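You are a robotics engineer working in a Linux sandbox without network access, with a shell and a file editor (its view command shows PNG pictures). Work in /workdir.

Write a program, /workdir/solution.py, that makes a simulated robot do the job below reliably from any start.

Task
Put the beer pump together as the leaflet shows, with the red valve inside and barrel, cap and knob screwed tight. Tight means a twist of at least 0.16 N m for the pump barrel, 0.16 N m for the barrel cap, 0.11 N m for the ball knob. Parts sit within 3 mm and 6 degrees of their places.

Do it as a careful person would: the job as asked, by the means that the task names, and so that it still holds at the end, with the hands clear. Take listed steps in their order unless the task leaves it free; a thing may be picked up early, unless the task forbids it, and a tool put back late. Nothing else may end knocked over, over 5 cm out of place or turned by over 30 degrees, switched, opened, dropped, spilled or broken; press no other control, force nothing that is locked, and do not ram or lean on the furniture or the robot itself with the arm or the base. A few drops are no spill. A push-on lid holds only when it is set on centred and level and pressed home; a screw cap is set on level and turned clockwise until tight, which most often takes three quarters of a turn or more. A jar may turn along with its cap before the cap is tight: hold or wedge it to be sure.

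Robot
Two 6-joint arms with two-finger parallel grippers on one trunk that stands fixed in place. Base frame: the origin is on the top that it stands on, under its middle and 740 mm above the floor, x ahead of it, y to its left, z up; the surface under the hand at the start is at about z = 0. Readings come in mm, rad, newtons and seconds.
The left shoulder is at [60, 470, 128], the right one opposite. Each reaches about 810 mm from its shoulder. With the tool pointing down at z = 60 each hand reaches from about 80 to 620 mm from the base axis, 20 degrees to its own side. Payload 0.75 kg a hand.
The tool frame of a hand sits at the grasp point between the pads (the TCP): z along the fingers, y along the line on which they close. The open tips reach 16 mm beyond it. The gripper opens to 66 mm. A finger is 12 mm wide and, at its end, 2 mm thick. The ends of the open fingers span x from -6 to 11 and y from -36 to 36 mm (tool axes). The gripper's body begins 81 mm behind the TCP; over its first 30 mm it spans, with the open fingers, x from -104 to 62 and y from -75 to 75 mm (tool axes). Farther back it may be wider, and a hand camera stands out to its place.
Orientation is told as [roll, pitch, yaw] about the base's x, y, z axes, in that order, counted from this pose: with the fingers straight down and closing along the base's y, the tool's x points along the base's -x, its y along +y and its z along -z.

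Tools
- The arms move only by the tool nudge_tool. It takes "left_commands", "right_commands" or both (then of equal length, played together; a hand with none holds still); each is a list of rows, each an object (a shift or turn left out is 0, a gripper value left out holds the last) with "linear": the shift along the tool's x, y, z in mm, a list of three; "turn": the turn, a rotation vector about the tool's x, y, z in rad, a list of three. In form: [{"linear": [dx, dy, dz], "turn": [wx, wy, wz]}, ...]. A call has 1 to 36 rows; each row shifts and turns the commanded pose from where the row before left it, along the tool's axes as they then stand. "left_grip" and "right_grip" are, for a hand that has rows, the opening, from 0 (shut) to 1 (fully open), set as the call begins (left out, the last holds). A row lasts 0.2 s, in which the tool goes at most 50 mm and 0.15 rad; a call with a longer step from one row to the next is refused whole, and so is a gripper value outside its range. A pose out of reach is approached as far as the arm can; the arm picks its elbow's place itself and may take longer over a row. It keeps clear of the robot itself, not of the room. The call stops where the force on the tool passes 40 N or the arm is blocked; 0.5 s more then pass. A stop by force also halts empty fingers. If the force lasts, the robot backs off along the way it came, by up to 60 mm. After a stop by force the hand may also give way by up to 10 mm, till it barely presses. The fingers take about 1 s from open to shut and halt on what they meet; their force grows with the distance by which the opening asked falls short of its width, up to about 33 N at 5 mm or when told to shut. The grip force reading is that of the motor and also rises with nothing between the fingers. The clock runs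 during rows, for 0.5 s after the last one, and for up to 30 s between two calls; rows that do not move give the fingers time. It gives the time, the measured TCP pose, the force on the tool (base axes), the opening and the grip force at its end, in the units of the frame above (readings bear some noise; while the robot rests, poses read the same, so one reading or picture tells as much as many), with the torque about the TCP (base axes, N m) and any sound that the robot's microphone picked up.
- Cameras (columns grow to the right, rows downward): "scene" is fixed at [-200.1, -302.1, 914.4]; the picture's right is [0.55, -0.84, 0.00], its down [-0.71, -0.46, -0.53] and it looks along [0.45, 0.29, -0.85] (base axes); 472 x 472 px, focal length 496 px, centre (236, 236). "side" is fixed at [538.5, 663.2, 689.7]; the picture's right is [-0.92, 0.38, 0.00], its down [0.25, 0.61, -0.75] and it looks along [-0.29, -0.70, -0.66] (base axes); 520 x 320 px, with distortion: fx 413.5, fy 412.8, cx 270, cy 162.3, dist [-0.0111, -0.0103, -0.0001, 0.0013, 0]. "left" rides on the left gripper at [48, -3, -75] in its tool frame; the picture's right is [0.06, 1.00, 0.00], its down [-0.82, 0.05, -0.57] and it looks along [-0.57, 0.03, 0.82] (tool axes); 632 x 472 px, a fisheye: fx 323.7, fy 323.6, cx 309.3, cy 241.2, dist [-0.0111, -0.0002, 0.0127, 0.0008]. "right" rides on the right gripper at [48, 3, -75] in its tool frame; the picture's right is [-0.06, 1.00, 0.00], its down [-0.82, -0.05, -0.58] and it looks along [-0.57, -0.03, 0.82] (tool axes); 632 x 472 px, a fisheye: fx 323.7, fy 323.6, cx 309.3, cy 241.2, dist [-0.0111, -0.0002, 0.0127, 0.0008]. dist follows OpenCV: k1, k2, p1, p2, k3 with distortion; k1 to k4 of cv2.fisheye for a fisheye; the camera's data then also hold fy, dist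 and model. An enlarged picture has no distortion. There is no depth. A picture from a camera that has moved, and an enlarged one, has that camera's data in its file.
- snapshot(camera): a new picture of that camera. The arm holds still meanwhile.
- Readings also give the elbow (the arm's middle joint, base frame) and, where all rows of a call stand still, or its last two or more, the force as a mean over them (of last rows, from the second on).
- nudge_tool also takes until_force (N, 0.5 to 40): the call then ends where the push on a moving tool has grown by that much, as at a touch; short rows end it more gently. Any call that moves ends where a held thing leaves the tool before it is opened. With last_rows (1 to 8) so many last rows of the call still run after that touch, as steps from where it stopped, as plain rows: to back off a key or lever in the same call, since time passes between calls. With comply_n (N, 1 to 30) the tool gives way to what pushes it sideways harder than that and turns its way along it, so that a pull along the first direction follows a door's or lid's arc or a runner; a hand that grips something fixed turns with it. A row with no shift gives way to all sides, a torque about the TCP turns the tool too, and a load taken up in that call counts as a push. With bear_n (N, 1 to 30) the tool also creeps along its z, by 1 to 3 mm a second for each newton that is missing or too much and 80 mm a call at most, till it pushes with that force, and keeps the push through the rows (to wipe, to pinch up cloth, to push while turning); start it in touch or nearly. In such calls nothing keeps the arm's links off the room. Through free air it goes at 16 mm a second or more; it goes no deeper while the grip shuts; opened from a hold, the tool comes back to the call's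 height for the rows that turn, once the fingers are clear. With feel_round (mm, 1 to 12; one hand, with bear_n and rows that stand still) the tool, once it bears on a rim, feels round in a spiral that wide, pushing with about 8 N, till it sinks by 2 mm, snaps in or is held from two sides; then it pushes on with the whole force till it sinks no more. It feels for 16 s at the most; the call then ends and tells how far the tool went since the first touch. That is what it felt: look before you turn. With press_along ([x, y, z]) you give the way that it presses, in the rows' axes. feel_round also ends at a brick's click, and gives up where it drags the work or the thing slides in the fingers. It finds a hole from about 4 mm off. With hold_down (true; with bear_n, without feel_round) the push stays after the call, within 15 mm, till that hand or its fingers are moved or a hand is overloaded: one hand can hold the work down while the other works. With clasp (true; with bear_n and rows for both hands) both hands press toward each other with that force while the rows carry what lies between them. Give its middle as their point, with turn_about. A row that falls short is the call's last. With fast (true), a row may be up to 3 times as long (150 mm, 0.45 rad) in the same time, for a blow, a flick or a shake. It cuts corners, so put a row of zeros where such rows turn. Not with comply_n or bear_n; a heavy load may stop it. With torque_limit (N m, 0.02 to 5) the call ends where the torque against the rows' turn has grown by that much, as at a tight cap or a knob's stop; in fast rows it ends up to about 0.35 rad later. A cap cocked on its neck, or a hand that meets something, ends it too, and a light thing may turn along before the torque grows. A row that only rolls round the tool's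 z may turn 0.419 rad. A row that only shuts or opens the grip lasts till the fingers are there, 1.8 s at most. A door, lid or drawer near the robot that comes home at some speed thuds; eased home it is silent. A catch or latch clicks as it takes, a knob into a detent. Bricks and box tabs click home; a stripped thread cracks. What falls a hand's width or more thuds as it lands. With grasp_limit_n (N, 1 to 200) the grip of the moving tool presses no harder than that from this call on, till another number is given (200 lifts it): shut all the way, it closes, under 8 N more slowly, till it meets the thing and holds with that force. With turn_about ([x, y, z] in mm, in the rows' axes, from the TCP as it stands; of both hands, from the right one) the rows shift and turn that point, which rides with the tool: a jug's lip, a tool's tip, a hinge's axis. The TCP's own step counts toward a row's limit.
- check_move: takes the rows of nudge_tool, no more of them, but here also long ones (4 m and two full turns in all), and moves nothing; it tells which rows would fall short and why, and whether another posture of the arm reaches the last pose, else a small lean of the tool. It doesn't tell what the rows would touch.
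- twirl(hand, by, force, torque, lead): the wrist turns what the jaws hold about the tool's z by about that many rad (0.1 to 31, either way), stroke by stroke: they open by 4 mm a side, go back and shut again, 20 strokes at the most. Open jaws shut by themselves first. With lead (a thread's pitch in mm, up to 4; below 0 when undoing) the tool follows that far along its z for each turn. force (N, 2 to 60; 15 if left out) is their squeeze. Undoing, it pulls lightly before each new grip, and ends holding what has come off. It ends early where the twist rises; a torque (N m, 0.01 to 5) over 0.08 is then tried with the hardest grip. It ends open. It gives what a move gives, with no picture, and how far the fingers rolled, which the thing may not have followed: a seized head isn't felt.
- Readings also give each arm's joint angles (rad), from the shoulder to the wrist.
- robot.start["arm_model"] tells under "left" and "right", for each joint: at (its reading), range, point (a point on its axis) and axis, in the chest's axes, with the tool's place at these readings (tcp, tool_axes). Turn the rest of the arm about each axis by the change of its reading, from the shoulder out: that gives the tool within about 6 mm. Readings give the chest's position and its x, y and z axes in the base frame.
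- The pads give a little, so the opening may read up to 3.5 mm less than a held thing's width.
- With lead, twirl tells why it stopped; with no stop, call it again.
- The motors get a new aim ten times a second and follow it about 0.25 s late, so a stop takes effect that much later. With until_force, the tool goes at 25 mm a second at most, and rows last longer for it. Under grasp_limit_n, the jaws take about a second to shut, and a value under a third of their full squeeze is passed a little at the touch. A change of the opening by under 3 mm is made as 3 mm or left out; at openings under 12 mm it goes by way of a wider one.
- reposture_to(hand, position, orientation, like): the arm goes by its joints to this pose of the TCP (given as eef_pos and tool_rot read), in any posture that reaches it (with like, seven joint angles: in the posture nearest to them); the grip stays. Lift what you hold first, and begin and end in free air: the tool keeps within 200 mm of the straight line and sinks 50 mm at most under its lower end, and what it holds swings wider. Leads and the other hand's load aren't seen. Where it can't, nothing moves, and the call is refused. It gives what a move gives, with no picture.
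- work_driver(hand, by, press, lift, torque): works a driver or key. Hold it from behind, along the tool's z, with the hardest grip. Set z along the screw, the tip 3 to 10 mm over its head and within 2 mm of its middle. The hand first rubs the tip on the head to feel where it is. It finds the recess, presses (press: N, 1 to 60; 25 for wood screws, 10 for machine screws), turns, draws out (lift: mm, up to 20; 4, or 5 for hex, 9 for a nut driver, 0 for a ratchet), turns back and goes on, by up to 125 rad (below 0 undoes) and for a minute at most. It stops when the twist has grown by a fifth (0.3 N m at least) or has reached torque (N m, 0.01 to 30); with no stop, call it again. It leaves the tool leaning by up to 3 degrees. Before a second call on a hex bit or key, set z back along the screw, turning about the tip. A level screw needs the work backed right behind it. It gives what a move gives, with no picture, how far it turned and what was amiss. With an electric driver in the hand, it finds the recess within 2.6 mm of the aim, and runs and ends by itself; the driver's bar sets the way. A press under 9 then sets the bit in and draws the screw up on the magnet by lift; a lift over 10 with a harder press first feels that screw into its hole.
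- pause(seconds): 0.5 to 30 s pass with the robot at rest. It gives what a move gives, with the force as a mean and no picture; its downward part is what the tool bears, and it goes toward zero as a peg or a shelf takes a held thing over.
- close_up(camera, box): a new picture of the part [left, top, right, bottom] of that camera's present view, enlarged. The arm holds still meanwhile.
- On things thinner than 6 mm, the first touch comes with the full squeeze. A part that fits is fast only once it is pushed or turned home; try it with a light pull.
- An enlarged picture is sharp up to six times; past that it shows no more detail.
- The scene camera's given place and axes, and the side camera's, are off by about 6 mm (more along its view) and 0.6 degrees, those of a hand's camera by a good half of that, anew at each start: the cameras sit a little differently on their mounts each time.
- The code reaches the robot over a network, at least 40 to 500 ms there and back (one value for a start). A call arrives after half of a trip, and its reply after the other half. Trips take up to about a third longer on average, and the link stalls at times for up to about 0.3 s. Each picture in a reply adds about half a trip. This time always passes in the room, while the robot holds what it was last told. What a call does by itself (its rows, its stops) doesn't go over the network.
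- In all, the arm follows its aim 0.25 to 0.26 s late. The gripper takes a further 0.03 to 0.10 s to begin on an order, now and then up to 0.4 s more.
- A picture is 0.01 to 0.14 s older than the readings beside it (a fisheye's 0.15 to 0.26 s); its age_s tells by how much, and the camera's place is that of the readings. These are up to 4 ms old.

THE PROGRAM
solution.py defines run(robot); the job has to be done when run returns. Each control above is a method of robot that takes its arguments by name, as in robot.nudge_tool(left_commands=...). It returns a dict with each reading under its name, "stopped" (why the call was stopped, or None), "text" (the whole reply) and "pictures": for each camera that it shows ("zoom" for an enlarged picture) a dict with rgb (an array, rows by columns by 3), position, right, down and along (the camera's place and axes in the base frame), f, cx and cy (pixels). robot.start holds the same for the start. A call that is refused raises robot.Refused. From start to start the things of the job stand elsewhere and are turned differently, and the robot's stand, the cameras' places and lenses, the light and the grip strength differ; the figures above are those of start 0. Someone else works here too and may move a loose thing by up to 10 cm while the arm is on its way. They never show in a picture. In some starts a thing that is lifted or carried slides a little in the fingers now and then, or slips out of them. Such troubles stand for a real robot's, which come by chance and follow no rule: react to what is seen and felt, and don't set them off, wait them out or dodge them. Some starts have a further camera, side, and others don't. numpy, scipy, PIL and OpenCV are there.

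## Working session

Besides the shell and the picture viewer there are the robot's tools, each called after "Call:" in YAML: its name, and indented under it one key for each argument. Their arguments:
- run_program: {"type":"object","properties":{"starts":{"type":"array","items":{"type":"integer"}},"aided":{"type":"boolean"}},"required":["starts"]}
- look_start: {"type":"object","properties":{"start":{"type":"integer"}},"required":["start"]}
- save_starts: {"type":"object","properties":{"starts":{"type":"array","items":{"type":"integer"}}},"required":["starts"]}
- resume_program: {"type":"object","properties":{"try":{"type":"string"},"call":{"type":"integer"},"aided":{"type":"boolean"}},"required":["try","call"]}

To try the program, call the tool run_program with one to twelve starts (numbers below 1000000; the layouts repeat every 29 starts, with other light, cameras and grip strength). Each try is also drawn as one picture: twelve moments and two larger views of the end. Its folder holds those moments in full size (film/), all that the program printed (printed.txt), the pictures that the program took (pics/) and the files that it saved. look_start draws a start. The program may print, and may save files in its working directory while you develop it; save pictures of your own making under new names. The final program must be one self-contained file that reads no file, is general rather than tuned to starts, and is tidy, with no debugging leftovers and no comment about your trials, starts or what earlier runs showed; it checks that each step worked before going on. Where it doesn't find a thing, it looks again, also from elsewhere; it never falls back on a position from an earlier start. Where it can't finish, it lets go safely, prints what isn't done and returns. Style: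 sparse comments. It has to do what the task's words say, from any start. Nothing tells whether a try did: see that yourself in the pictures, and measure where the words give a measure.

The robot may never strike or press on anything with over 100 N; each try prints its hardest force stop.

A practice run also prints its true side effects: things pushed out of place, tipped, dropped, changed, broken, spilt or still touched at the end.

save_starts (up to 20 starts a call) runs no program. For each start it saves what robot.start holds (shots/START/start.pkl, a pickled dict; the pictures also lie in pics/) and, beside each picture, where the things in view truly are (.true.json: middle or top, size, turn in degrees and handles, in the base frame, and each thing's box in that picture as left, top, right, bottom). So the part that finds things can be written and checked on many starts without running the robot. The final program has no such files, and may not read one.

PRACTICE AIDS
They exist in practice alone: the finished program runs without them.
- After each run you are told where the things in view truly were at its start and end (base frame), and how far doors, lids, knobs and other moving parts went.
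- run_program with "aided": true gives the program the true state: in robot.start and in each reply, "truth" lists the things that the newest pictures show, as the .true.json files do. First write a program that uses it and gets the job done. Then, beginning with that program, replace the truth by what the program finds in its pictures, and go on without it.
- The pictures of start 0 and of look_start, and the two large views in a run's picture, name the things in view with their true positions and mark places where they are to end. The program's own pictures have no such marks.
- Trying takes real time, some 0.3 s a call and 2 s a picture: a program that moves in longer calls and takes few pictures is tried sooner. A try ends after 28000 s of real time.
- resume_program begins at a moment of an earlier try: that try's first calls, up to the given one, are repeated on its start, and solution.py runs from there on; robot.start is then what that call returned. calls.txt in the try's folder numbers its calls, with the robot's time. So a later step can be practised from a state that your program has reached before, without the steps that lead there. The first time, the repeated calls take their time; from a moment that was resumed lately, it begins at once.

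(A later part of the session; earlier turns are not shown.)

```bash
cd /workdir; cat > /tmp/tab.py <<'E'
import json,pickle,glob
for i in range(29):
    s=pickle.load(open(f'shots/{i}/start.pkl','rb'))
    T={}
    for f in glob.glob(f'shots/{i}/pics/*.true.json'):
        for t in json.load(open(f))['things']: T[t['name']]=t
    print(i,list(s['pictures']),s['chest position'],s['left_eef_pos'],s['right_eef_pos'], s['pictures']['scene']['position'], s['pictures']['scene']['rgb'].shape)
    for n,t in sorted(T.items()): print('    ',n,t['centre'],t['size'],t['yaw'],t['tilt'],t['foot_top_z'])
E
python3 /tmp/tab.py
```

```text
0 ['scene', 'right', 'left', 'side'] [-0.1, 0.0, 128.2] [323.6, 143.1, 264.7] [330.2, -121.2, 235.0] [-200.1 -302.1  914.4] (472, 472, 3)
     ball knob [155.0, 29.0, 17.0] [35.0, 35.0, 45.0] -99.0 78 [-5.0, 38.0]
     barrel cap [92.0, -149.0, 12.0] [48.0, 48.0, 23.0] -48.0 0 [0.0, 23.0]
     beer pump body [293.0, 50.0, 42.0] [136.0, 102.0, 84.0] -90.0 0 [0.0, 84.0]
     check valve [416.0, 99.0, 12.0] [21.0, 21.0, 23.0] 15.0 0 [0.0, 23.0]
     drying block [315.0, 295.0, 9.0] [150.0, 56.0, 18.0] -90.0 0 [0.0, 18.0]
     leaflet [634.0, 70.0, 133.0] [420.0, 193.0, 265.0] -94.0 0 [0.0, 265.0]
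     pump barrel [433.0, -95.0, 21.0] [44.0, 44.0, 130.0] -46.0 92 [-3.0, 45.0]
     pump plunger [447.0, 149.0, 88.0] [31.0, 31.0, 176.0] 139.0 0 [0.0, 176.0]
1 ['scene', 'right', 'left', 'side'] [0.1, 0.0, 128.0] [327.1, 133.4, 278.2] [264.4, -116.1, 290.1] [ 383.6 -777.8  654.4] (472, 472, 3)
     ball knob [458.0, -177.0, 17.0] [35.0, 35.0, 45.0] -21.0 78 [-5.0, 38.0]
     barrel cap [293.0, -168.0, 12.0] [48.0, 48.0, 23.0] -126.0 0 [0.0, 23.0]
     beer pump body [243.0, 0.0, 42.0] [136.0, 102.0, 84.0] -90.0 0 [0.0, 84.0]
     check valve [444.0, 344.0, 12.0] [21.0, 21.0, 23.0] -128.0 0 [0.0, 23.0]
     drying block [265.0, 245.0, 9.0] [150.0, 56.0, 18.0] -90.0 0 [0.0, 18.0]
     leaflet [582.0, 102.0, 133.0] [420.0, 193.0, 265.0] -93.0 0 [0.0, 265.0]
     pump barrel [326.0, -335.0, 21.0] [44.0, 44.0, 130.0] 41.0 92 [-3.0, 45.0]
     pump plunger [395.0, 124.0, 88.0] [31.0, 31.0, 176.0] -75.0 0 [0.0, 176.0]
2 ['scene', 'right', 'left', 'side'] [0.1, 0.0, 128.0] [284.4, 47.5, 262.4] [326.9, -261.3, 279.1] [-339.3 -550.6  663.5] (472, 472, 3)
     ball knob [268.0, -254.0, 17.0] [35.0, 35.0, 45.0] 82.0 78 [-5.0, 38.0]
     barrel cap [227.0, -182.0, 12.0] [48.0, 48.0, 23.0] 122.0 0 [0.0, 23.0]
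     beer pump body [243.0, 0.0, 42.0] [136.0, 102.0, 84.0] -90.0 0 [0.0, 84.0]
     check valve [349.0, 303.0, 12.0] [21.0, 21.0, 23.0] 172.0 0 [0.0, 23.0]
     drying block [265.0, 245.0, 9.0] [150.0, 56.0, 18.0] -90.0 0 [0.0, 18.0]
     leaflet [507.0, 62.0, 133.0] [420.0, 193.0, 265.0] -97.0 0 [0.0, 265.0]
     pump barrel [414.0, -311.0, 21.0] [44.0, 44.0, 130.0] -166.0 92 [-3.0, 45.0]
     pump plunger [192.0, 117.0, 88.0] [31.0, 31.0, 176.0] -103.0 0 [0.0, 176.0]
3 ['scene', 'right', 'left', 'side'] [0.0, 0.1, 127.8] [337.2, 104.3, 234.7] [321.4, -144.8, 265.5] [ 106.  -667.9  754.2] (472, 472, 3)
     ball knob [416.0, -282.0, 17.0] [35.0, 35.0, 45.0] -15.0 78 [-5.0, 38.0]
     barrel cap [436.0, -64.0, 12.0] [48.0, 48.0, 23.0] -131.0 0 [0.0, 23.0]
     beer pump body [243.0, 0.0, 42.0] [136.0, 102.0, 84.0] -90.0 0 [0.0, 84.0]
     check valve [154.0, 253.0, 12.0] [21.0, 21.0, 23.0] 147.0 0 [0.0, 23.0]
     drying block [265.0, 245.0, 9.0] [150.0, 56.0, 18.0] -90.0 0 [0.0, 18.0]
     leaflet [586.0, -125.0, 133.0] [420.0, 193.0, 265.0] -90.0 0 [0.0, 265.0]
     pump barrel [278.0, -203.0, 21.0] [44.0, 44.0, 130.0] 175.0 92 [-3.0, 45.0]
     pump plunger [242.0, 126.0, 88.0] [31.0, 31.0, 176.0] -151.0 0 [0.0, 176.0]
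4 ['scene', 'right', 'left', 'side'] [-0.1, -0.0, 127.9] [341.2, 87.3, 234.5] [423.0, -341.2, 236.2] [-301.   513.7  621.1] (472, 472, 3)
     ball knob [276.0, -252.0, 17.0] [35.0, 35.0, 45.0] 63.0 78 [-5.0, 38.0]
     barrel cap [424.0, -256.0, 12.0] [48.0, 48.0, 23.0] 173.0 0 [0.0, 23.0]
     beer pump body [293.0, -50.0, 42.0] [136.0, 102.0, 84.0] -90.0 0 [0.0, 84.0]
     check valve [231.0, 272.0, 12.0] [21.0, 21.0, 23.0] 38.0 0 [0.0, 23.0]
     drying block [315.0, 195.0, 9.0] [150.0, 56.0, 18.0] -90.0 0 [0.0, 18.0]
     folded tea towel [660.0, -540.0, 8.0] [158.0, 164.0, 17.0] -78.0 0 [-1.0, 17.0]
     leaflet [586.0, -33.0, 133.0] [420.0, 193.0, 265.0] -89.0 0 [0.0, 265.0]
     pump barrel [136.0, -112.0, 21.0] [44.0, 44.0, 130.0] -166.0 92 [-3.0, 45.0]
     pump plunger [286.0, 66.0, 88.0] [31.0, 31.0, 176.0] 168.0 0 [0.0, 176.0]
5 ['scene', 'right', 'left', 'side'] [0.2, -0.0, 128.0] [342.9, 82.2, 234.4] [297.1, -191.7, 280.5] [  -25.3 -1036.7   824.1] (472, 472, 3)
     ball knob [301.0, -305.0, 17.0] [35.0, 35.0, 45.0] 29.0 78 [-5.0, 38.0]
     barrel cap [171.0, -183.0, 12.0] [48.0, 48.0, 23.0] 108.0 0 [0.0, 23.0]
     beer pump body [243.0, 0.0, 42.0] [136.0, 102.0, 84.0] -90.0 0 [0.0, 84.0]
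     check valve [339.0, -17.0, 12.0] [21.0, 21.0, 23.0] -106.0 0 [0.0, 23.0]
     drying block [265.0, 245.0, 9.0] [150.0, 56.0, 18.0] -90.0 0 [0.0, 18.0]
     leaflet [589.0, -28.0, 133.0] [420.0, 193.0, 265.0] -88.0 0 [0.0, 265.0]
     pump barrel [399.0, -155.0, 21.0] [44.0, 44.0, 130.0] -31.0 92 [-3.0, 45.0]
     pump plunger [150.0, 289.0, 88.0] [31.0, 31.0, 176.0] 157.0 0 [0.0, 176.0]
6 ['scene', 'right', 'left', 'side'] [0.1, 0.1, 128.0] [333.9, 115.6, 234.9] [321.7, -142.4, 235.3] [-276.9 -467.7 1199.8] (472, 472, 3)
     ball knob [183.0, 36.0, 17.0] [35.0, 35.0, 45.0] 156.0 78 [-5.0, 38.0]
     barrel cap [540.0, -162.0, 12.0] [48.0, 48.0, 23.0] -96.0 0 [0.0, 23.0]
     beer pump body [293.0, 50.0, 42.0] [136.0, 102.0, 84.0] -90.0 0 [0.0, 84.0]
     check valve [143.0, 113.0, 12.0] [21.0, 21.0, 23.0] 65.0 0 [0.0, 23.0]
     drying block [315.0, 295.0, 9.0] [150.0, 56.0, 18.0] -90.0 0 [0.0, 18.0]
     leaflet [603.0, 122.0, 133.0] [420.0, 193.0, 265.0] -104.0 0 [0.0, 265.0]
     pump barrel [251.0, -180.0, 21.0] [44.0, 44.0, 130.0] -173.0 92 [-3.0, 45.0]
     pump plunger [332.0, 173.0, 88.0] [31.0, 31.0, 176.0] 43.0 0 [0.0, 176.0]
7 ['scene', 'right', 'left', 'side'] [-0.1, -0.2, 128.1] [335.8, 106.7, 234.8] [312.9, -162.3, 235.8] [-213.8  405.2  862.1] (472, 472, 3)
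     ball knob [123.0, -145.0, 17.0] [35.0, 35.0, 45.0] 174.0 78 [-5.0, 38.0]
     barrel cap [93.0, 3.0, 12.0] [48.0, 48.0, 23.0] -43.0 0 [0.0, 23.0]
     beer pump body [243.0, 0.0, 42.0] [136.0, 102.0, 84.0] -90.0 0 [0.0, 84.0]
     check valve [131.0, 96.0, 12.0] [21.0, 21.0, 23.0] -131.0 0 [0.0, 23.0]
     drying block [265.0, 245.0, 9.0] [150.0, 56.0, 18.0] -90.0 0 [0.0, 18.0]
     leaflet [595.0, 42.0, 133.0] [420.0, 193.0, 265.0] -93.0 0 [0.0, 265.0]
     pump barrel [368.0, -300.0, 21.0] [44.0, 44.0, 130.0] -141.0 92 [-3.0, 45.0]
     pump plunger [147.0, 271.0, 88.0] [31.0, 31.0, 176.0] -85.0 0 [0.0, 176.0]
8 ['scene', 'right', 'left', 'side'] [-0.1, 0.2, 128.0] [308.0, 173.8, 235.6] [342.5, -80.9, 262.4] [-100.3 -486.   816. ] (472, 472, 3)
     ball knob [289.0, 90.0, 17.0] [35.0, 35.0, 45.0] 172.0 78 [-5.0, 38.0]
     barrel cap [249.0, -266.0, 12.0] [48.0, 48.0, 23.0] 101.0 0 [0.0, 23.0]
     beer pump body [193.0, 50.0, 42.0] [136.0, 102.0, 84.0] -90.0 0 [0.0, 84.0]
     check valve [227.0, 147.0, 12.0] [21.0, 21.0, 23.0] 23.0 0 [0.0, 23.0]
     drying block [215.0, 295.0, 9.0] [150.0, 56.0, 18.0] -90.0 0 [0.0, 18.0]
     leaflet [537.0, -5.0, 133.0] [420.0, 193.0, 265.0] -88.0 0 [0.0, 265.0]
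     pump barrel [170.0, -86.0, 21.0] [44.0, 44.0, 130.0] -161.0 92 [-3.0, 45.0]
     pump plunger [150.0, 268.0, 88.0] [31.0, 31.0, 176.0] -15.0 0 [0.0, 176.0]
9 ['scene', 'right', 'left', 'side'] [0.0, -0.0, 128.0] [316.8, 155.9, 273.7] [267.6, -107.0, 278.2] [ 350.8 -698.1  667.2] (472, 472, 3)
     ball knob [243.0, -78.0, 17.0] [35.0, 35.0, 45.0] -174.0 78 [-5.0, 38.0]
     barrel cap [433.0, -184.0, 12.0] [48.0, 48.0, 23.0] -168.0 0 [0.0, 23.0]
     beer pump body [293.0, 50.0, 42.0] [136.0, 102.0, 84.0] -90.0 0 [0.0, 84.0]
     check valve [197.0, 130.0, 12.0] [21.0, 21.0, 23.0] 164.0 0 [0.0, 23.0]
     drying block [315.0, 295.0, 9.0] [150.0, 56.0, 18.0] -90.0 0 [0.0, 18.0]
     leaflet [637.0, 151.0, 133.0] [420.0, 193.0, 265.0] -89.0 0 [0.0, 265.0]
     pump barrel [424.0, 15.0, 21.0] [44.0, 44.0, 130.0] 41.0 92 [-3.0, 45.0]
     pump plunger [117.0, 245.0, 88.0] [31.0, 31.0, 176.0] 144.0 0 [0.0, 176.0]
10 ['scene', 'right', 'left', 'side'] [0.1, 0.1, 127.9] [304.7, 180.5, 267.2] [333.3, -112.0, 235.3] [696.7 603.6 610.1] (472, 472, 3)
     ball knob [426.0, -39.0, 17.0] [35.0, 35.0, 45.0] 96.0 78 [-5.0, 38.0]
     barrel cap [455.0, -146.0, 12.0] [48.0, 48.0, 23.0] -26.0 0 [0.0, 23.0]
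     beer pump body [293.0, 50.0, 42.0] [136.0, 102.0, 84.0] -90.0 0 [0.0, 84.0]
     check valve [245.0, 153.0, 12.0] [21.0, 21.0, 23.0] 32.0 0 [0.0, 23.0]
     drying block [440.0, 216.0, 9.0] [150.0, 56.0, 18.0] -90.0 0 [0.0, 18.0]
     leaflet [619.0, -81.0, 133.0] [420.0, 193.0, 265.0] -88.0 0 [0.0, 265.0]
     pump barrel [130.0, 55.0, 21.0] [44.0, 44.0, 130.0] 55.0 92 [-3.0, 45.0]
     pump plunger [484.0, 230.0, 88.0] [31.0, 31.0, 176.0] 122.0 0 [0.0, 176.0]
11 ['scene', 'right', 'left', 'side'] [0.2, 0.0, 128.0] [330.2, 126.7, 257.1] [321.0, -145.3, 235.3] [-234.7 -473.7  731.5] (472, 472, 3)
     ball knob [174.0, -253.0, 17.0] [35.0, 35.0, 45.0] 145.0 78 [-5.0, 38.0]
     barrel cap [139.0, -93.0, 12.0] [48.0, 48.0, 23.0] -128.0 0 [0.0, 23.0]
     beer pump body [243.0, 100.0, 42.0] [136.0, 102.0, 84.0] -90.0 0 [0.0, 84.0]
     check valve [158.0, 140.0, 12.0] [21.0, 21.0, 23.0] -170.0 0 [0.0, 23.0]
     drying block [265.0, 345.0, 9.0] [150.0, 56.0, 18.0] -90.0 0 [0.0, 18.0]
     folded tea towel [610.0, -390.0, 8.0] [158.0, 164.0, 17.0] -78.0 0 [-1.0, 17.0]
     leaflet [540.0, 16.0, 133.0] [420.0, 193.0, 265.0] -100.0 0 [0.0, 265.0]
     pump barrel [300.0, -249.0, 21.0] [44.0, 44.0, 130.0] -163.0 92 [-3.0, 45.0]
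     pump plunger [337.0, 287.0, 88.0] [31.0, 31.0, 176.0] 157.0 0 [0.0, 176.0]
12 ['scene', 'right', 'left', 'side'] [0.1, 0.1, 127.8] [340.5, 92.4, 234.5] [312.8, -164.7, 282.6] [-898.1 -763.  1066.1] (472, 472, 3)
     ball knob [279.0, -170.0, 17.0] [35.0, 35.0, 45.0] -178.0 78 [-5.0, 38.0]
     barrel cap [455.0, -146.0, 12.0] [48.0, 48.0, 23.0] 22.0 0 [0.0, 23.0]
     beer pump body [293.0, 50.0, 42.0] [136.0, 102.0, 84.0] -90.0 0 [0.0, 84.0]
     check valve [288.0, 178.0, 12.0] [21.0, 21.0, 23.0] -175.0 0 [0.0, 23.0]
     drying block [315.0, 295.0, 9.0] [150.0, 56.0, 18.0] -90.0 0 [0.0, 18.0]
     leaflet [614.0, 145.0, 133.0] [420.0, 193.0, 265.0] -103.0 0 [0.0, 265.0]
     pump barrel [160.0, -178.0, 21.0] [44.0, 44.0, 130.0] 10.0 92 [-3.0, 45.0]
     pump plunger [216.0, 182.0, 88.0] [31.0, 31.0, 176.0] -10.0 0 [0.0, 176.0]
13 ['scene', 'right', 'left', 'side'] [0.1, 0.1, 128.0] [340.6, 90.4, 234.4] [319.5, -149.2, 235.3] [-391.   629.9  991.3] (472, 472, 3)
     ball knob [121.0, -33.0, 17.0] [35.0, 35.0, 45.0] -170.0 78 [-5.0, 38.0]
     barrel cap [405.0, -180.0, 12.0] [48.0, 48.0, 23.0] 58.0 0 [0.0, 23.0]
     beer pump body [293.0, -50.0, 42.0] [136.0, 102.0, 84.0] -90.0 0 [0.0, 84.0]
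     check valve [368.0, 322.0, 12.0] [21.0, 21.0, 23.0] -34.0 0 [0.0, 23.0]
     drying block [315.0, 195.0, 9.0] [150.0, 56.0, 18.0] -90.0 0 [0.0, 18.0]
     leaflet [554.0, 19.0, 133.0] [420.0, 193.0, 265.0] -89.0 0 [0.0, 265.0]
     pump barrel [283.0, -305.0, 21.0] [44.0, 44.0, 130.0] 46.0 92 [-3.0, 45.0]
     pump plunger [329.0, 88.0, 88.0] [31.0, 31.0, 176.0] -93.0 0 [0.0, 176.0]
14 ['scene', 'right', 'left', 'side'] [0.0, 0.0, 128.1] [324.1, 265.3, 276.8] [348.8, -46.4, 234.4] [-284.7 -422.4  722.8] (472, 472, 3)
     ball knob [300.0, -35.0, 17.0] [35.0, 35.0, 45.0] 177.0 78 [-5.0, 38.0]
     barrel cap [367.0, -160.0, 12.0] [48.0, 48.0, 23.0] -177.0 0 [0.0, 23.0]
     beer pump body [243.0, 100.0, 42.0] [136.0, 102.0, 84.0] -90.0 0 [0.0, 84.0]
     check valve [281.0, 203.0, 12.0] [21.0, 21.0, 23.0] -150.0 0 [0.0, 23.0]
     drying block [265.0, 345.0, 9.0] [150.0, 56.0, 18.0] -90.0 0 [0.0, 18.0]
     leaflet [467.0, 175.0, 133.0] [420.0, 193.0, 265.0] -99.0 0 [0.0, 265.0]
     pump barrel [149.0, 66.0, 21.0] [44.0, 44.0, 130.0] -93.0 92 [-3.0, 45.0]
     pump plunger [148.0, 179.0, 88.0] [31.0, 31.0, 176.0] -180.0 0 [0.0, 176.0]
15 ['scene', 'right', 'left', 'side'] [0.1, 0.0, 128.0] [304.9, 179.4, 236.5] [330.7, -119.5, 235.5] [-360.3 -529.3  666.8] (472, 472, 3)
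     ball knob [260.0, -71.0, 17.0] [35.0, 35.0, 45.0] -53.0 78 [-5.0, 38.0]
     barrel cap [400.0, -252.0, 12.0] [48.0, 48.0, 23.0] 51.0 0 [0.0, 23.0]
     beer pump body [243.0, 100.0, 42.0] [136.0, 102.0, 84.0] -90.0 0 [0.0, 84.0]
     check valve [175.0, 208.0, 12.0] [21.0, 21.0, 23.0] 67.0 0 [0.0, 23.0]
     drying block [265.0, 345.0, 9.0] [150.0, 56.0, 18.0] -90.0 0 [0.0, 18.0]
     folded tea towel [610.0, -390.0, 8.0] [158.0, 164.0, 17.0] -78.0 0 [-1.0, 17.0]
     leaflet [592.0, 204.0, 133.0] [420.0, 193.0, 265.0] -103.0 0 [0.0, 265.0]
     pump barrel [378.0, -102.0, 21.0] [44.0, 44.0, 130.0] -100.0 92 [-3.0, 45.0]
     pump plunger [126.0, 206.0, 88.0] [31.0, 31.0, 176.0] -168.0 0 [0.0, 176.0]
16 ['scene', 'right', 'left', 'side'] [0.1, 0.1, 128.1] [283.0, 57.7, 267.9] [318.4, -151.0, 235.5] [  229.8 -1007.2   917.1] (472, 472, 3)
     ball knob [321.0, -120.0, 17.0] [35.0, 35.0, 45.0] 50.0 78 [-5.0, 38.0]
     barrel cap [316.0, -243.0, 12.0] [48.0, 48.0, 23.0] 61.0 0 [0.0, 23.0]
     beer pump body [293.0, 50.0, 42.0] [136.0, 102.0, 84.0] -90.0 0 [0.0, 84.0]
     check valve [203.0, 20.0, 12.0] [21.0, 21.0, 23.0] -2.0 0 [0.0, 23.0]
     drying block [315.0, 295.0, 9.0] [150.0, 56.0, 18.0] -90.0 0 [0.0, 18.0]
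     leaflet [629.0, 59.0, 133.0] [420.0, 193.0, 265.0] -93.0 0 [0.0, 265.0]
     pump barrel [159.0, -111.0, 21.0] [44.0, 44.0, 130.0] 54.0 92 [-3.0, 45.0]
     pump plunger [99.0, 250.0, 88.0] [31.0, 31.0, 176.0] 108.0 0 [0.0, 176.0]
17 ['scene', 'right', 'left', 'side'] [-0.1, -0.2, 128.0] [330.6, 123.1, 235.0] [320.7, -145.7, 235.7] [-310.4 -525.2  641.3] (472, 472, 3)
     ball knob [136.0, -293.0, 17.0] [35.0, 35.0, 45.0] -161.0 78 [-5.0, 38.0]
     barrel cap [438.0, -66.0, 12.0] [48.0, 48.0, 23.0] 23.0 0 [0.0, 23.0]
     beer pump body [293.0, 50.0, 42.0] [136.0, 102.0, 84.0] -90.0 0 [0.0, 84.0]
     check valve [256.0, 377.0, 12.0] [21.0, 21.0, 23.0] -143.0 0 [0.0, 23.0]
     drying block [315.0, 295.0, 9.0] [150.0, 56.0, 18.0] -90.0 0 [0.0, 18.0]
     leaflet [611.0, 89.0, 133.0] [420.0, 193.0, 265.0] -93.0 0 [0.0, 265.0]
     pump barrel [379.0, -308.0, 21.0] [44.0, 44.0, 130.0] -35.0 92 [-3.0, 45.0]
     pump plunger [456.0, 155.0, 88.0] [31.0, 31.0, 176.0] 66.0 0 [0.0, 176.0]
18 ['scene', 'right', 'left', 'side'] [-0.1, 0.0, 127.9] [324.8, 139.2, 235.2] [335.1, -107.5, 234.5] [-479.5  776.8  874.3] (472, 472, 3)
     ball knob [332.0, -96.0, 17.0] [35.0, 35.0, 45.0] -131.0 78 [-5.0, 38.0]
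     barrel cap [203.0, -128.0, 12.0] [48.0, 48.0, 23.0] 161.0 0 [0.0, 23.0]
     beer pump body [243.0, 100.0, 42.0] [136.0, 102.0, 84.0] -90.0 0 [0.0, 84.0]
     check valve [450.0, 326.0, 12.0] [21.0, 21.0, 23.0] 48.0 180 [0.0, 23.0]
     drying block [375.0, 289.0, 9.0] [150.0, 56.0, 18.0] -79.0 0 [0.0, 18.0]
     leaflet [599.0, 167.0, 133.0] [420.0, 193.0, 265.0] -81.0 0 [0.0, 265.0]
     pump barrel [262.0, -259.0, 21.0] [44.0, 44.0, 130.0] -87.0 92 [-3.0, 45.0]
     pump plunger [140.0, 199.0, 88.0] [31.0, 31.0, 176.0] -1.0 0 [0.0, 176.0]
19 ['scene', 'right', 'left', 'side'] [-0.1, -0.1, 128.1] [286.2, 38.2, 260.9] [278.3, -219.5, 321.8] [-164.6  534.5  822.4] (472, 472, 3)
     ball knob [282.0, -184.0, 17.0] [35.0, 35.0, 45.0] 70.0 78 [-5.0, 38.0]
     barrel cap [338.0, -316.0, 12.0] [48.0, 48.0, 23.0] 135.0 0 [0.0, 23.0]
     beer pump body [293.0, -50.0, 42.0] [136.0, 102.0, 84.0] -90.0 0 [0.0, 84.0]
     check valve [159.0, -140.0, 12.0] [21.0, 21.0, 23.0] -7.0 0 [0.0, 23.0]
     drying block [315.0, 195.0, 9.0] [150.0, 56.0, 18.0] -90.0 0 [0.0, 18.0]
     leaflet [654.0, -92.0, 133.0] [420.0, 193.0, 265.0] -99.0 0 [0.0, 265.0]
     pump barrel [216.0, -18.0, 21.0] [44.0, 44.0, 130.0] 87.0 92 [-3.0, 45.0]
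     pump plunger [126.0, 257.0, 88.0] [31.0, 31.0, 176.0] -55.0 0 [0.0, 176.0]
20 ['scene', 'right', 'left', 'side'] [-0.1, 0.2, 128.1] [332.7, 117.7, 234.5] [326.1, -131.2, 234.8] [-620.  -376.1  928.9] (472, 472, 3)
     ball knob [298.0, -291.0, 17.0] [35.0, 35.0, 45.0] -89.0 78 [-5.0, 38.0]
     barrel cap [391.0, -59.0, 12.0] [48.0, 48.0, 23.0] -118.0 0 [0.0, 23.0]
     beer pump body [293.0, 50.0, 42.0] [136.0, 102.0, 84.0] -90.0 0 [0.0, 84.0]
     check valve [162.0, 109.0, 12.0] [21.0, 21.0, 23.0] -134.0 0 [0.0, 23.0]
     drying block [315.0, 295.0, 9.0] [150.0, 56.0, 18.0] -90.0 0 [0.0, 18.0]
     leaflet [605.0, 39.0, 133.0] [420.0, 193.0, 265.0] -108.0 0 [0.0, 265.0]
     pump barrel [312.0, -189.0, 21.0] [44.0, 44.0, 130.0] 73.0 92 [-3.0, 45.0]
     pump plunger [400.0, 372.0, 88.0] [31.0, 31.0, 176.0] -135.0 0 [0.0, 176.0]
21 ['scene', 'right', 'left', 'side'] [0.1, 0.1, 128.1] [334.4, 111.1, 234.2] [305.9, -175.7, 236.2] [-338.3  430.8  644.4] (472, 472, 3)
     ball knob [122.0, -110.0, 17.0] [35.0, 35.0, 45.0] -73.0 78 [-5.0, 38.0]
     barrel cap [361.0, -108.0, 12.0] [48.0, 48.0, 23.0] 73.0 0 [0.0, 23.0]
     beer pump body [293.0, 50.0, 42.0] [136.0, 102.0, 84.0] -90.0 0 [0.0, 84.0]
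     check valve [232.0, 222.0, 12.0] [21.0, 21.0, 23.0] 133.0 0 [0.0, 23.0]
     drying block [315.0, 295.0, 9.0] [150.0, 56.0, 18.0] -90.0 0 [0.0, 18.0]
     leaflet [593.0, 171.0, 133.0] [420.0, 193.0, 265.0] -80.0 0 [0.0, 265.0]
     pump barrel [418.0, -313.0, 21.0] [44.0, 44.0, 130.0] -56.0 92 [-3.0, 45.0]
     pump plunger [416.0, 32.0, 88.0] [31.0, 31.0, 176.0] 59.0 0 [0.0, 176.0]
22 ['scene', 'right', 'left', 'side'] [0.1, -0.0, 128.1] [327.3, 132.5, 235.4] [328.1, -126.6, 235.0] [-240.7  839.6 1091.5] (472, 472, 3)
     ball knob [197.0, -43.0, 17.0] [35.0, 35.0, 45.0] 73.0 78 [-5.0, 38.0]
     barrel cap [366.0, -115.0, 12.0] [48.0, 48.0, 23.0] -128.0 0 [0.0, 23.0]
     beer pump body [243.0, 100.0, 42.0] [136.0, 102.0, 84.0] -90.0 0 [0.0, 84.0]
     check valve [85.0, 212.0, 12.0] [21.0, 21.0, 23.0] -1.0 0 [0.0, 23.0]
     drying block [265.0, 345.0, 9.0] [150.0, 56.0, 18.0] -90.0 0 [0.0, 18.0]
     folded tea towel [610.0, -390.0, 8.0] [158.0, 164.0, 17.0] -78.0 0 [-1.0, 17.0]
     leaflet [568.0, 174.0, 133.0] [420.0, 193.0, 265.0] -103.0 0 [0.0, 265.0]
     pump barrel [190.0, -278.0, 21.0] [44.0, 44.0, 130.0] -142.0 92 [-3.0, 45.0]
     pump plunger [147.0, 129.0, 88.0] [31.0, 31.0, 176.0] 32.0 0 [0.0, 176.0]
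23 ['scene', 'right', 'left', 'side'] [-0.0, 0.0, 127.8] [348.4, 54.7, 233.5] [304.9, -178.0, 235.6] [  419.6 -1106.7   808. ] (472, 472, 3)
     ball knob [275.0, -207.0, 17.0] [35.0, 35.0, 45.0] 87.0 78 [-5.0, 38.0]
     barrel cap [158.0, -192.0, 12.0] [48.0, 48.0, 23.0] 128.0 0 [0.0, 23.0]
     beer pump body [293.0, -50.0, 42.0] [136.0, 102.0, 84.0] -90.0 0 [0.0, 84.0]
     check valve [292.0, 313.0, 12.0] [21.0, 21.0, 23.0] -162.0 0 [0.0, 23.0]
     drying block [315.0, 195.0, 9.0] [150.0, 56.0, 18.0] -90.0 0 [0.0, 18.0]
     leaflet [540.0, 40.0, 133.0] [420.0, 193.0, 265.0] -94.0 0 [0.0, 265.0]
     pump barrel [473.0, -276.0, 21.0] [44.0, 44.0, 130.0] 96.0 92 [-3.0, 45.0]
     pump plunger [122.0, 180.0, 88.0] [31.0, 31.0, 176.0] -71.0 0 [0.0, 176.0]
24 ['scene', 'right', 'left', 'side'] [-0.0, 0.1, 128.0] [335.2, 110.3, 234.9] [307.0, -174.5, 236.0] [-236.4 -370.   888.3] (472, 472, 3)
     ball knob [60.0, -144.0, 17.0] [35.0, 35.0, 45.0] 172.0 78 [-5.0, 38.0]
     barrel cap [203.0, -44.0, 12.0] [48.0, 48.0, 23.0] 0.0 0 [0.0, 23.0]
     beer pump body [243.0, 100.0, 42.0] [136.0, 102.0, 84.0] -90.0 0 [0.0, 84.0]
     check valve [127.0, 170.0, 12.0] [21.0, 21.0, 23.0] -126.0 0 [0.0, 23.0]
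     drying block [265.0, 345.0, 9.0] [150.0, 56.0, 18.0] -90.0 0 [0.0, 18.0]
     folded tea towel [610.0, -390.0, 8.0] [158.0, 164.0, 17.0] -78.0 0 [-1.0, 17.0]
     leaflet [525.0, 151.0, 133.0] [420.0, 193.0, 265.0] -108.0 0 [0.0, 265.0]
     pump barrel [353.0, -225.0, 21.0] [44.0, 44.0, 130.0] -47.0 92 [-3.0, 45.0]
     pump plunger [146.0, 65.0, 88.0] [31.0, 31.0, 176.0] 40.0 0 [0.0, 176.0]
25 ['scene', 'right', 'left', 'side'] [-0.1, -0.0, 128.2] [315.7, 159.0, 267.0] [344.5, -69.1, 234.3] [-523.1 -609.7  961.9] (472, 472, 3)
     ball knob [277.0, -257.0, 17.0] [35.0, 35.0, 45.0] 77.0 78 [-5.0, 38.0]
     barrel cap [238.0, -73.0, 12.0] [48.0, 48.0, 23.0] -50.0 0 [0.0, 23.0]
     beer pump body [243.0, 100.0, 42.0] [136.0, 102.0, 84.0] -90.0 0 [0.0, 84.0]
     check valve [125.0, 192.0, 12.0] [21.0, 21.0, 23.0] -70.0 0 [0.0, 23.0]
     drying block [265.0, 345.0, 9.0] [150.0, 56.0, 18.0] -90.0 0 [0.0, 18.0]
     leaflet [495.0, 167.0, 133.0] [420.0, 193.0, 265.0] -99.0 0 [0.0, 265.0]
     pump barrel [116.0, -166.0, 21.0] [44.0, 44.0, 130.0] 87.0 92 [-3.0, 45.0]
     pump plunger [320.0, 351.0, 88.0] [31.0, 31.0, 176.0] -166.0 0 [0.0, 176.0]
26 ['scene', 'right', 'left', 'side'] [0.0, -0.0, 127.9] [328.3, 129.2, 235.6] [271.5, -95.7, 279.8] [-305.6 -246.7  868.2] (472, 472, 3)
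     ball knob [429.0, -186.0, 17.0] [35.0, 35.0, 45.0] 178.0 78 [-5.0, 38.0]
     barrel cap [259.0, -263.0, 12.0] [48.0, 48.0, 23.0] -141.0 0 [0.0, 23.0]
     beer pump body [243.0, 100.0, 42.0] [136.0, 102.0, 84.0] -90.0 0 [0.0, 84.0]
     check valve [291.0, 220.0, 12.0] [21.0, 21.0, 23.0] 171.0 0 [0.0, 23.0]
     drying block [265.0, 345.0, 9.0] [150.0, 56.0, 18.0] -90.0 0 [0.0, 18.0]
     leaflet [488.0, 187.0, 133.0] [420.0, 193.0, 265.0] -107.0 0 [0.0, 265.0]
     pump barrel [272.0, -75.0, 21.0] [44.0, 44.0, 130.0] -105.0 92 [-3.0, 45.0]
     pump plunger [177.0, 225.0, 88.0] [31.0, 31.0, 176.0] 29.0 0 [0.0, 176.0]
27 ['scene', 'right', 'left', 'side'] [0.1, 0.1, 128.0] [348.7, 55.6, 233.6] [324.0, -263.3, 262.7] [ -70.8 -447.   899.2] (472, 472, 3)
     ball knob [235.0, -134.0, 17.0] [35.0, 35.0, 45.0] -7.0 78 [-5.0, 38.0]
     barrel cap [280.0, -311.0, 12.0] [48.0, 48.0, 23.0] 70.0 0 [0.0, 23.0]
     beer pump body [243.0, 0.0, 42.0] [136.0, 102.0, 84.0] -90.0 0 [0.0, 84.0]
     check valve [338.0, 327.0, 12.0] [21.0, 21.0, 23.0] -80.0 0 [0.0, 23.0]
     drying block [265.0, 245.0, 9.0] [150.0, 56.0, 18.0] -90.0 0 [0.0, 18.0]
     folded tea towel [610.0, -490.0, 8.0] [158.0, 164.0, 17.0] -78.0 0 [-1.0, 17.0]
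     leaflet [530.0, 50.0, 133.0] [420.0, 193.0, 265.0] -87.0 0 [0.0, 265.0]
     pump barrel [310.0, -179.0, 21.0] [44.0, 44.0, 130.0] 91.0 92 [-3.0, 45.0]
     pump plunger [128.0, -34.0, 88.0] [31.0, 31.0, 176.0] 172.0 0 [0.0, 176.0]
28 ['scene', 'right', 'left', 'side'] [-0.1, -0.0, 128.1] [336.3, 106.6, 234.3] [309.5, -171.0, 265.6] [-302.9  533.6  648.2] (472, 472, 3)
     ball knob [436.0, -263.0, 17.0] [35.0, 35.0, 45.0] 135.0 78 [-5.0, 38.0]
     barrel cap [310.0, -384.0, 12.0] [48.0, 48.0, 23.0] 36.0 0 [0.0, 23.0]
     beer pump body [193.0, -50.0, 42.0] [136.0, 102.0, 84.0] -90.0 0 [0.0, 84.0]
     check valve [250.0, 342.0, 12.0] [21.0, 21.0, 23.0] 70.0 0 [0.0, 23.0]
     drying block [215.0, 195.0, 9.0] [150.0, 56.0, 18.0] -90.0 0 [0.0, 18.0]
     leaflet [528.0, 23.0, 133.0] [420.0, 193.0, 265.0] -83.0 0 [0.0, 265.0]
     pump barrel [263.0, 61.0, 21.0] [44.0, 44.0, 130.0] 172.0 92 [-3.0, 45.0]
     pump plunger [295.0, 252.0, 88.0] [31.0, 31.0, 176.0] 23.0 0 [0.0, 176.0]
```

```bash
cd /workdir; mkdir -p v; cat > /tmp/m.py <<'E'
import cv2,numpy as np,sys
def sheet(files,cols,out,scale=1):
    ims=[cv2.imread(f) for f in files]
    h=max(i.shape[0] for i in ims); w=max(i.shape[1] for i in ims)
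    rows=(len(ims)+cols-1)//cols
    S=np.zeros((rows*h,cols*w,3),np.uint8)
    for k,i in enumerate(ims): S[(k//cols)*h:(k//cols)*h+i.shape[0],(k%cols)*w:(k%cols)*w+i.shape[1]]=i
    if scale!=1: S=cv2.resize(S,None,fx=scale,fy=scale,interpolation=cv2.INTER_AREA)
    cv2.imwrite(out,S)
if __name__=='__main__':
    sheet(sys.argv[4:],int(sys.argv[2]),sys.argv[1],float(sys.argv[3]))
E
cp /tmp/m.py sheet.py
python3 sheet.py v/a.png 4 1 $(for i in 1 2 3 4 5 6 10 11 12 18 19 28; do echo shots/$i/pics/000_scene.png; done)
```

```text
(no output)
```

View /workdir/v/a.png

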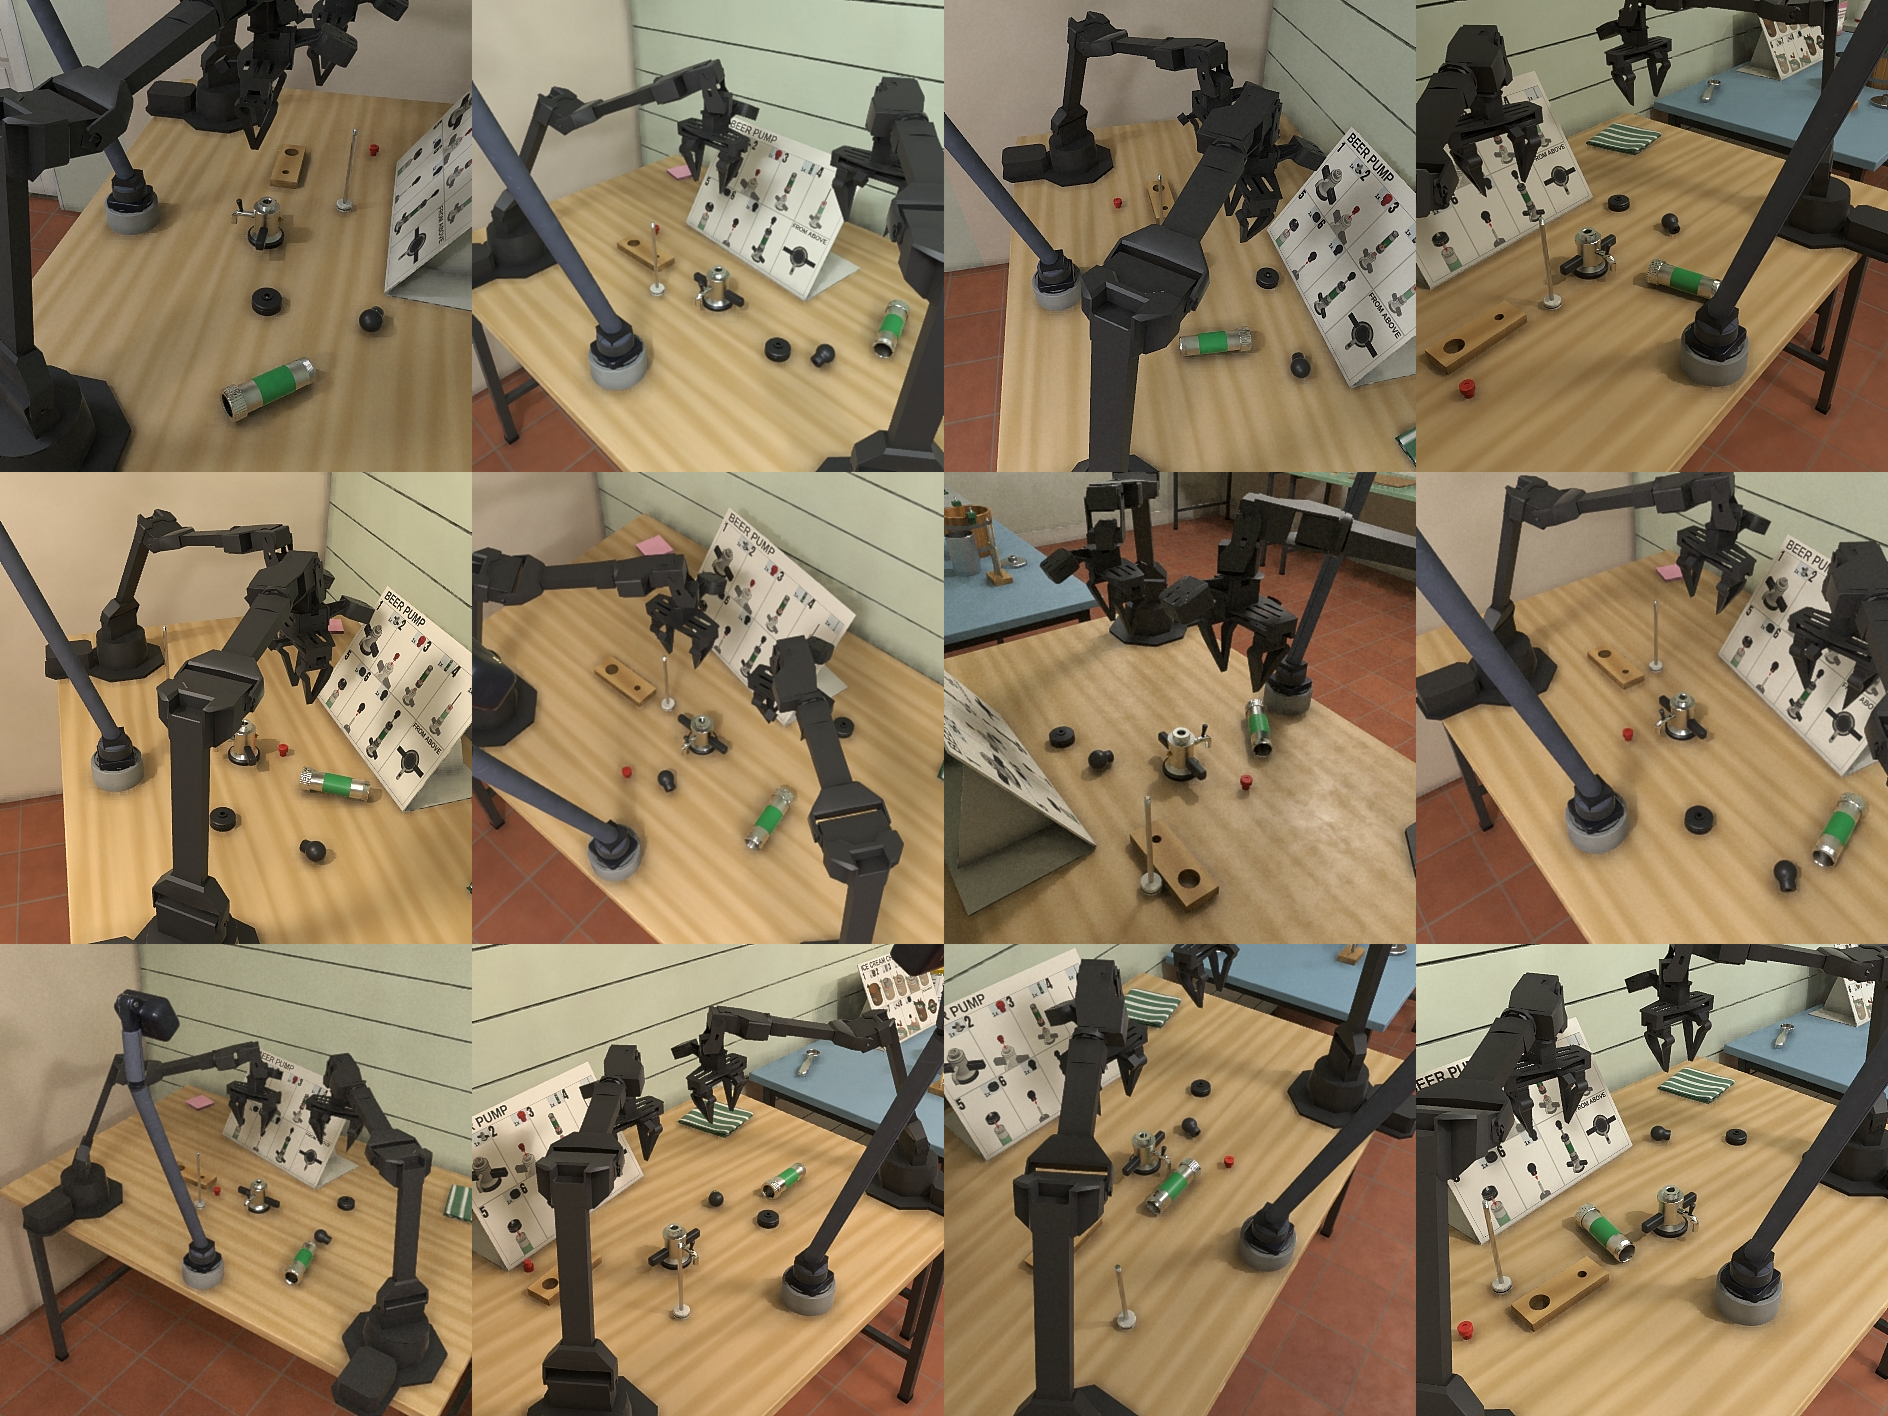

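```bash
cd /workdir; cat > solution.py <<'E'
import numpy as np, cv2
def run(robot):
    print([m for m in dir(robot) if not m.startswith('_')])
    print(robot.start.get('truth'))
    for cam,box in [('left',[60,250,240,385]),('left',[220,250,400,385]),('left',[60,337,240,472]),('left',[220,337,400,472]),
                    ('right',[290,250,470,385]),('right',[290,337,470,472]),
                    ('left',[120,10,280,130]),('right',[405,10,565,130]),('right',[270,135,420,250]),('left',[230,160,330,235]),
                    ('scene',[195,185,265,255]),('scene',[165,245,225,305]),('scene',[222,315,282,375]),('scene',[275,170,355,250]),('scene',[190,100,280,190]),
                    ('side',[190,160,300,260]),('side',[280,110,360,190]),('side',[150,140,230,200])]:
        r=robot.close_up(camera=cam,box=box)
        z=r['pictures']['zoom']
        print(cam,box,z['rgb'].shape,{k:v for k,v in z.items() if k!='rgb'}, r['clock'] if 'clock' in r else None)
    print(r['text'])
    print(r.keys())
E
```

```text
(no output)
```

Call:
run_program:
  starts: [0]
  aided: true

```text
start 0: the program ran to its end; ended at 3 s after 18 calls; force stops 0; side effects: none; picture: runs/003_start0/film.png
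truly, at the start (base frame, mm): check valve middle [416.0, 99.0, 12.0], turned 15.0 degrees; pump plunger middle [447.0, 149.0, 88.0], turned 139.0 degrees; pump barrel middle [433.0, -95.0, 21.0], turned -46.0 degrees; barrel cap middle [92.0, -149.0, 12.0], turned -48.0 degrees; ball knob middle [155.0, 29.0, 17.0], turned -99.0 degrees; beer pump body middle [293.0, 50.0, 42.0], turned -90.0 degrees; drying block middle [315.0, 295.0, 9.0], turned -90.0 degrees; leaflet middle [634.0, 70.0, 133.0], turned -94.0 degrees
truly, at the end (base frame, mm): check valve middle [416.0, 99.0, 12.0], turned 15.0 degrees; pump plunger middle [447.0, 149.0, 88.0], turned 139.0 degrees; pump barrel middle [433.0, -95.0, 21.0], turned -46.0 degrees; barrel cap middle [92.0, -149.0, 12.0], turned -48.0 degrees; ball knob middle [155.0, 29.0, 17.0], turned -99.0 degrees; beer pump body middle [293.0, 50.0, 42.0], turned -90.0 degrees; drying block middle [315.0, 295.0, 9.0], turned -90.0 degrees; leaflet middle [634.0, 70.0, 133.0], turned -94.0 degrees
381, 0.5657]), 'along': array([ 0.5643,  0.0413, -0.8245]), 'f': 1964.7, 'cx': 502.8, 'cy': 592.3, 'age_s': 0.162} None
scene [195, 185, 265, 255] (472, 472, 3) {'position': array([-200.1, -302.1,  914.4]), 'right': array([ 0.5456, -0.8381,  0.    ]), 'down': array([-0.7101, -0.4623, -0.5311]), 'along': array([ 0.4451,  0.2898, -0.8473]), 'f': 3344.9, 'cx': 276.5, 'cy': 343.9, 'age_s': 0.063} None
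scene [165, 245, 225, 305] (472, 472, 3) {'position': array([-200.1, -302.1,  914.4]), 'right': array([ 0.5456, -0.8381,  0.    ]), 'down': array([-0.7101, -0.4623, -0.5311]), 'along': array([ 0.4451,  0.2898, -0.8473]), 'f': 3902.4, 'cx': 558.5, 'cy': -70.8, 'age_s': 0.08} None
scene [222, 315, 282, 375] (472, 472, 3) {'position': array([-200.1, -302.1,  914.4]), 'right': array([ 0.5456, -0.8381,  0.    ]), 'down': array([-0.7101, -0.4623, -0.5311]), 'along': array([ 0.4451,  0.2898, -0.8473]), 'f': 3902.4, 'cx': 110.1, 'cy': -621.5, 'age_s': 0.087} None
scene [275, 170, 355, 250] (472, 472, 3) {'position': array([-200.1, -302.1,  914.4]), 'right': array([ 0.5456, -0.8381,  0.    ]), 'down': array([-0.7101, -0.4623, -0.5311]), 'along': array([ 0.4451,  0.2898, -0.8473]), 'f': 2926.8, 'cx': -230.1, 'cy': 389.4, 'age_s': 0.048} None
scene [190, 100, 280, 190] (472, 472, 3) {'position': array([-200.1, -302.1,  914.4]), 'right': array([ 0.5456, -0.8381,  0.    ]), 'down': array([-0.7101, -0.4623, -0.5311]), 'along': array([ 0.4451,  0.2898, -0.8473]), 'f': 2601.6, 'cx': 241.2, 'cy': 713.2, 'age_s': 0.065} None
side [190, 160, 300, 260] (321, 520, 3) {'position': array([538.5, 663.2, 689.7]), 'right': array([-0.9245,  0.3813,  0.    ]), 'down': array([ 0.2501,  0.6065, -0.7548]), 'along': array([-0.2878, -0.6977, -0.656 ]), 'f': 1322.6, 'cx': 340.1, 'cy': 7.2, 'age_s': 0.093} None
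side [280, 110, 360, 190] (321, 520, 3) {'position': array([538.5, 663.2, 689.7]), 'right': array([-0.9245,  0.3813,  0.    ]), 'down': array([ 0.2501,  0.6065, -0.7548]), 'along': array([-0.2878, -0.6977, -0.656 ]), 'f': 1655.7, 'cx': 59.8, 'cy': 209.6, 'age_s': 0.033} None
side [150, 140, 230, 200] (321, 520, 3) {'position': array([538.5, 663.2, 689.7]), 'right': array([-0.9245,  0.3813,  0.    ]), 'down': array([ 0.2501,  0.6065, -0.7548]), 'along': array([-0.2878, -0.6977, -0.656 ]), 'f': 2203.7, 'cx': 687.1, 'cy': 119.2, 'age_s': 0.04} None
5.33 times; it has an f, cx and cy of its own
dict_keys(['stopped', 'text', '5.33 times; it has an f, cx and cy of its own', 'truth', 'pictures'])
```

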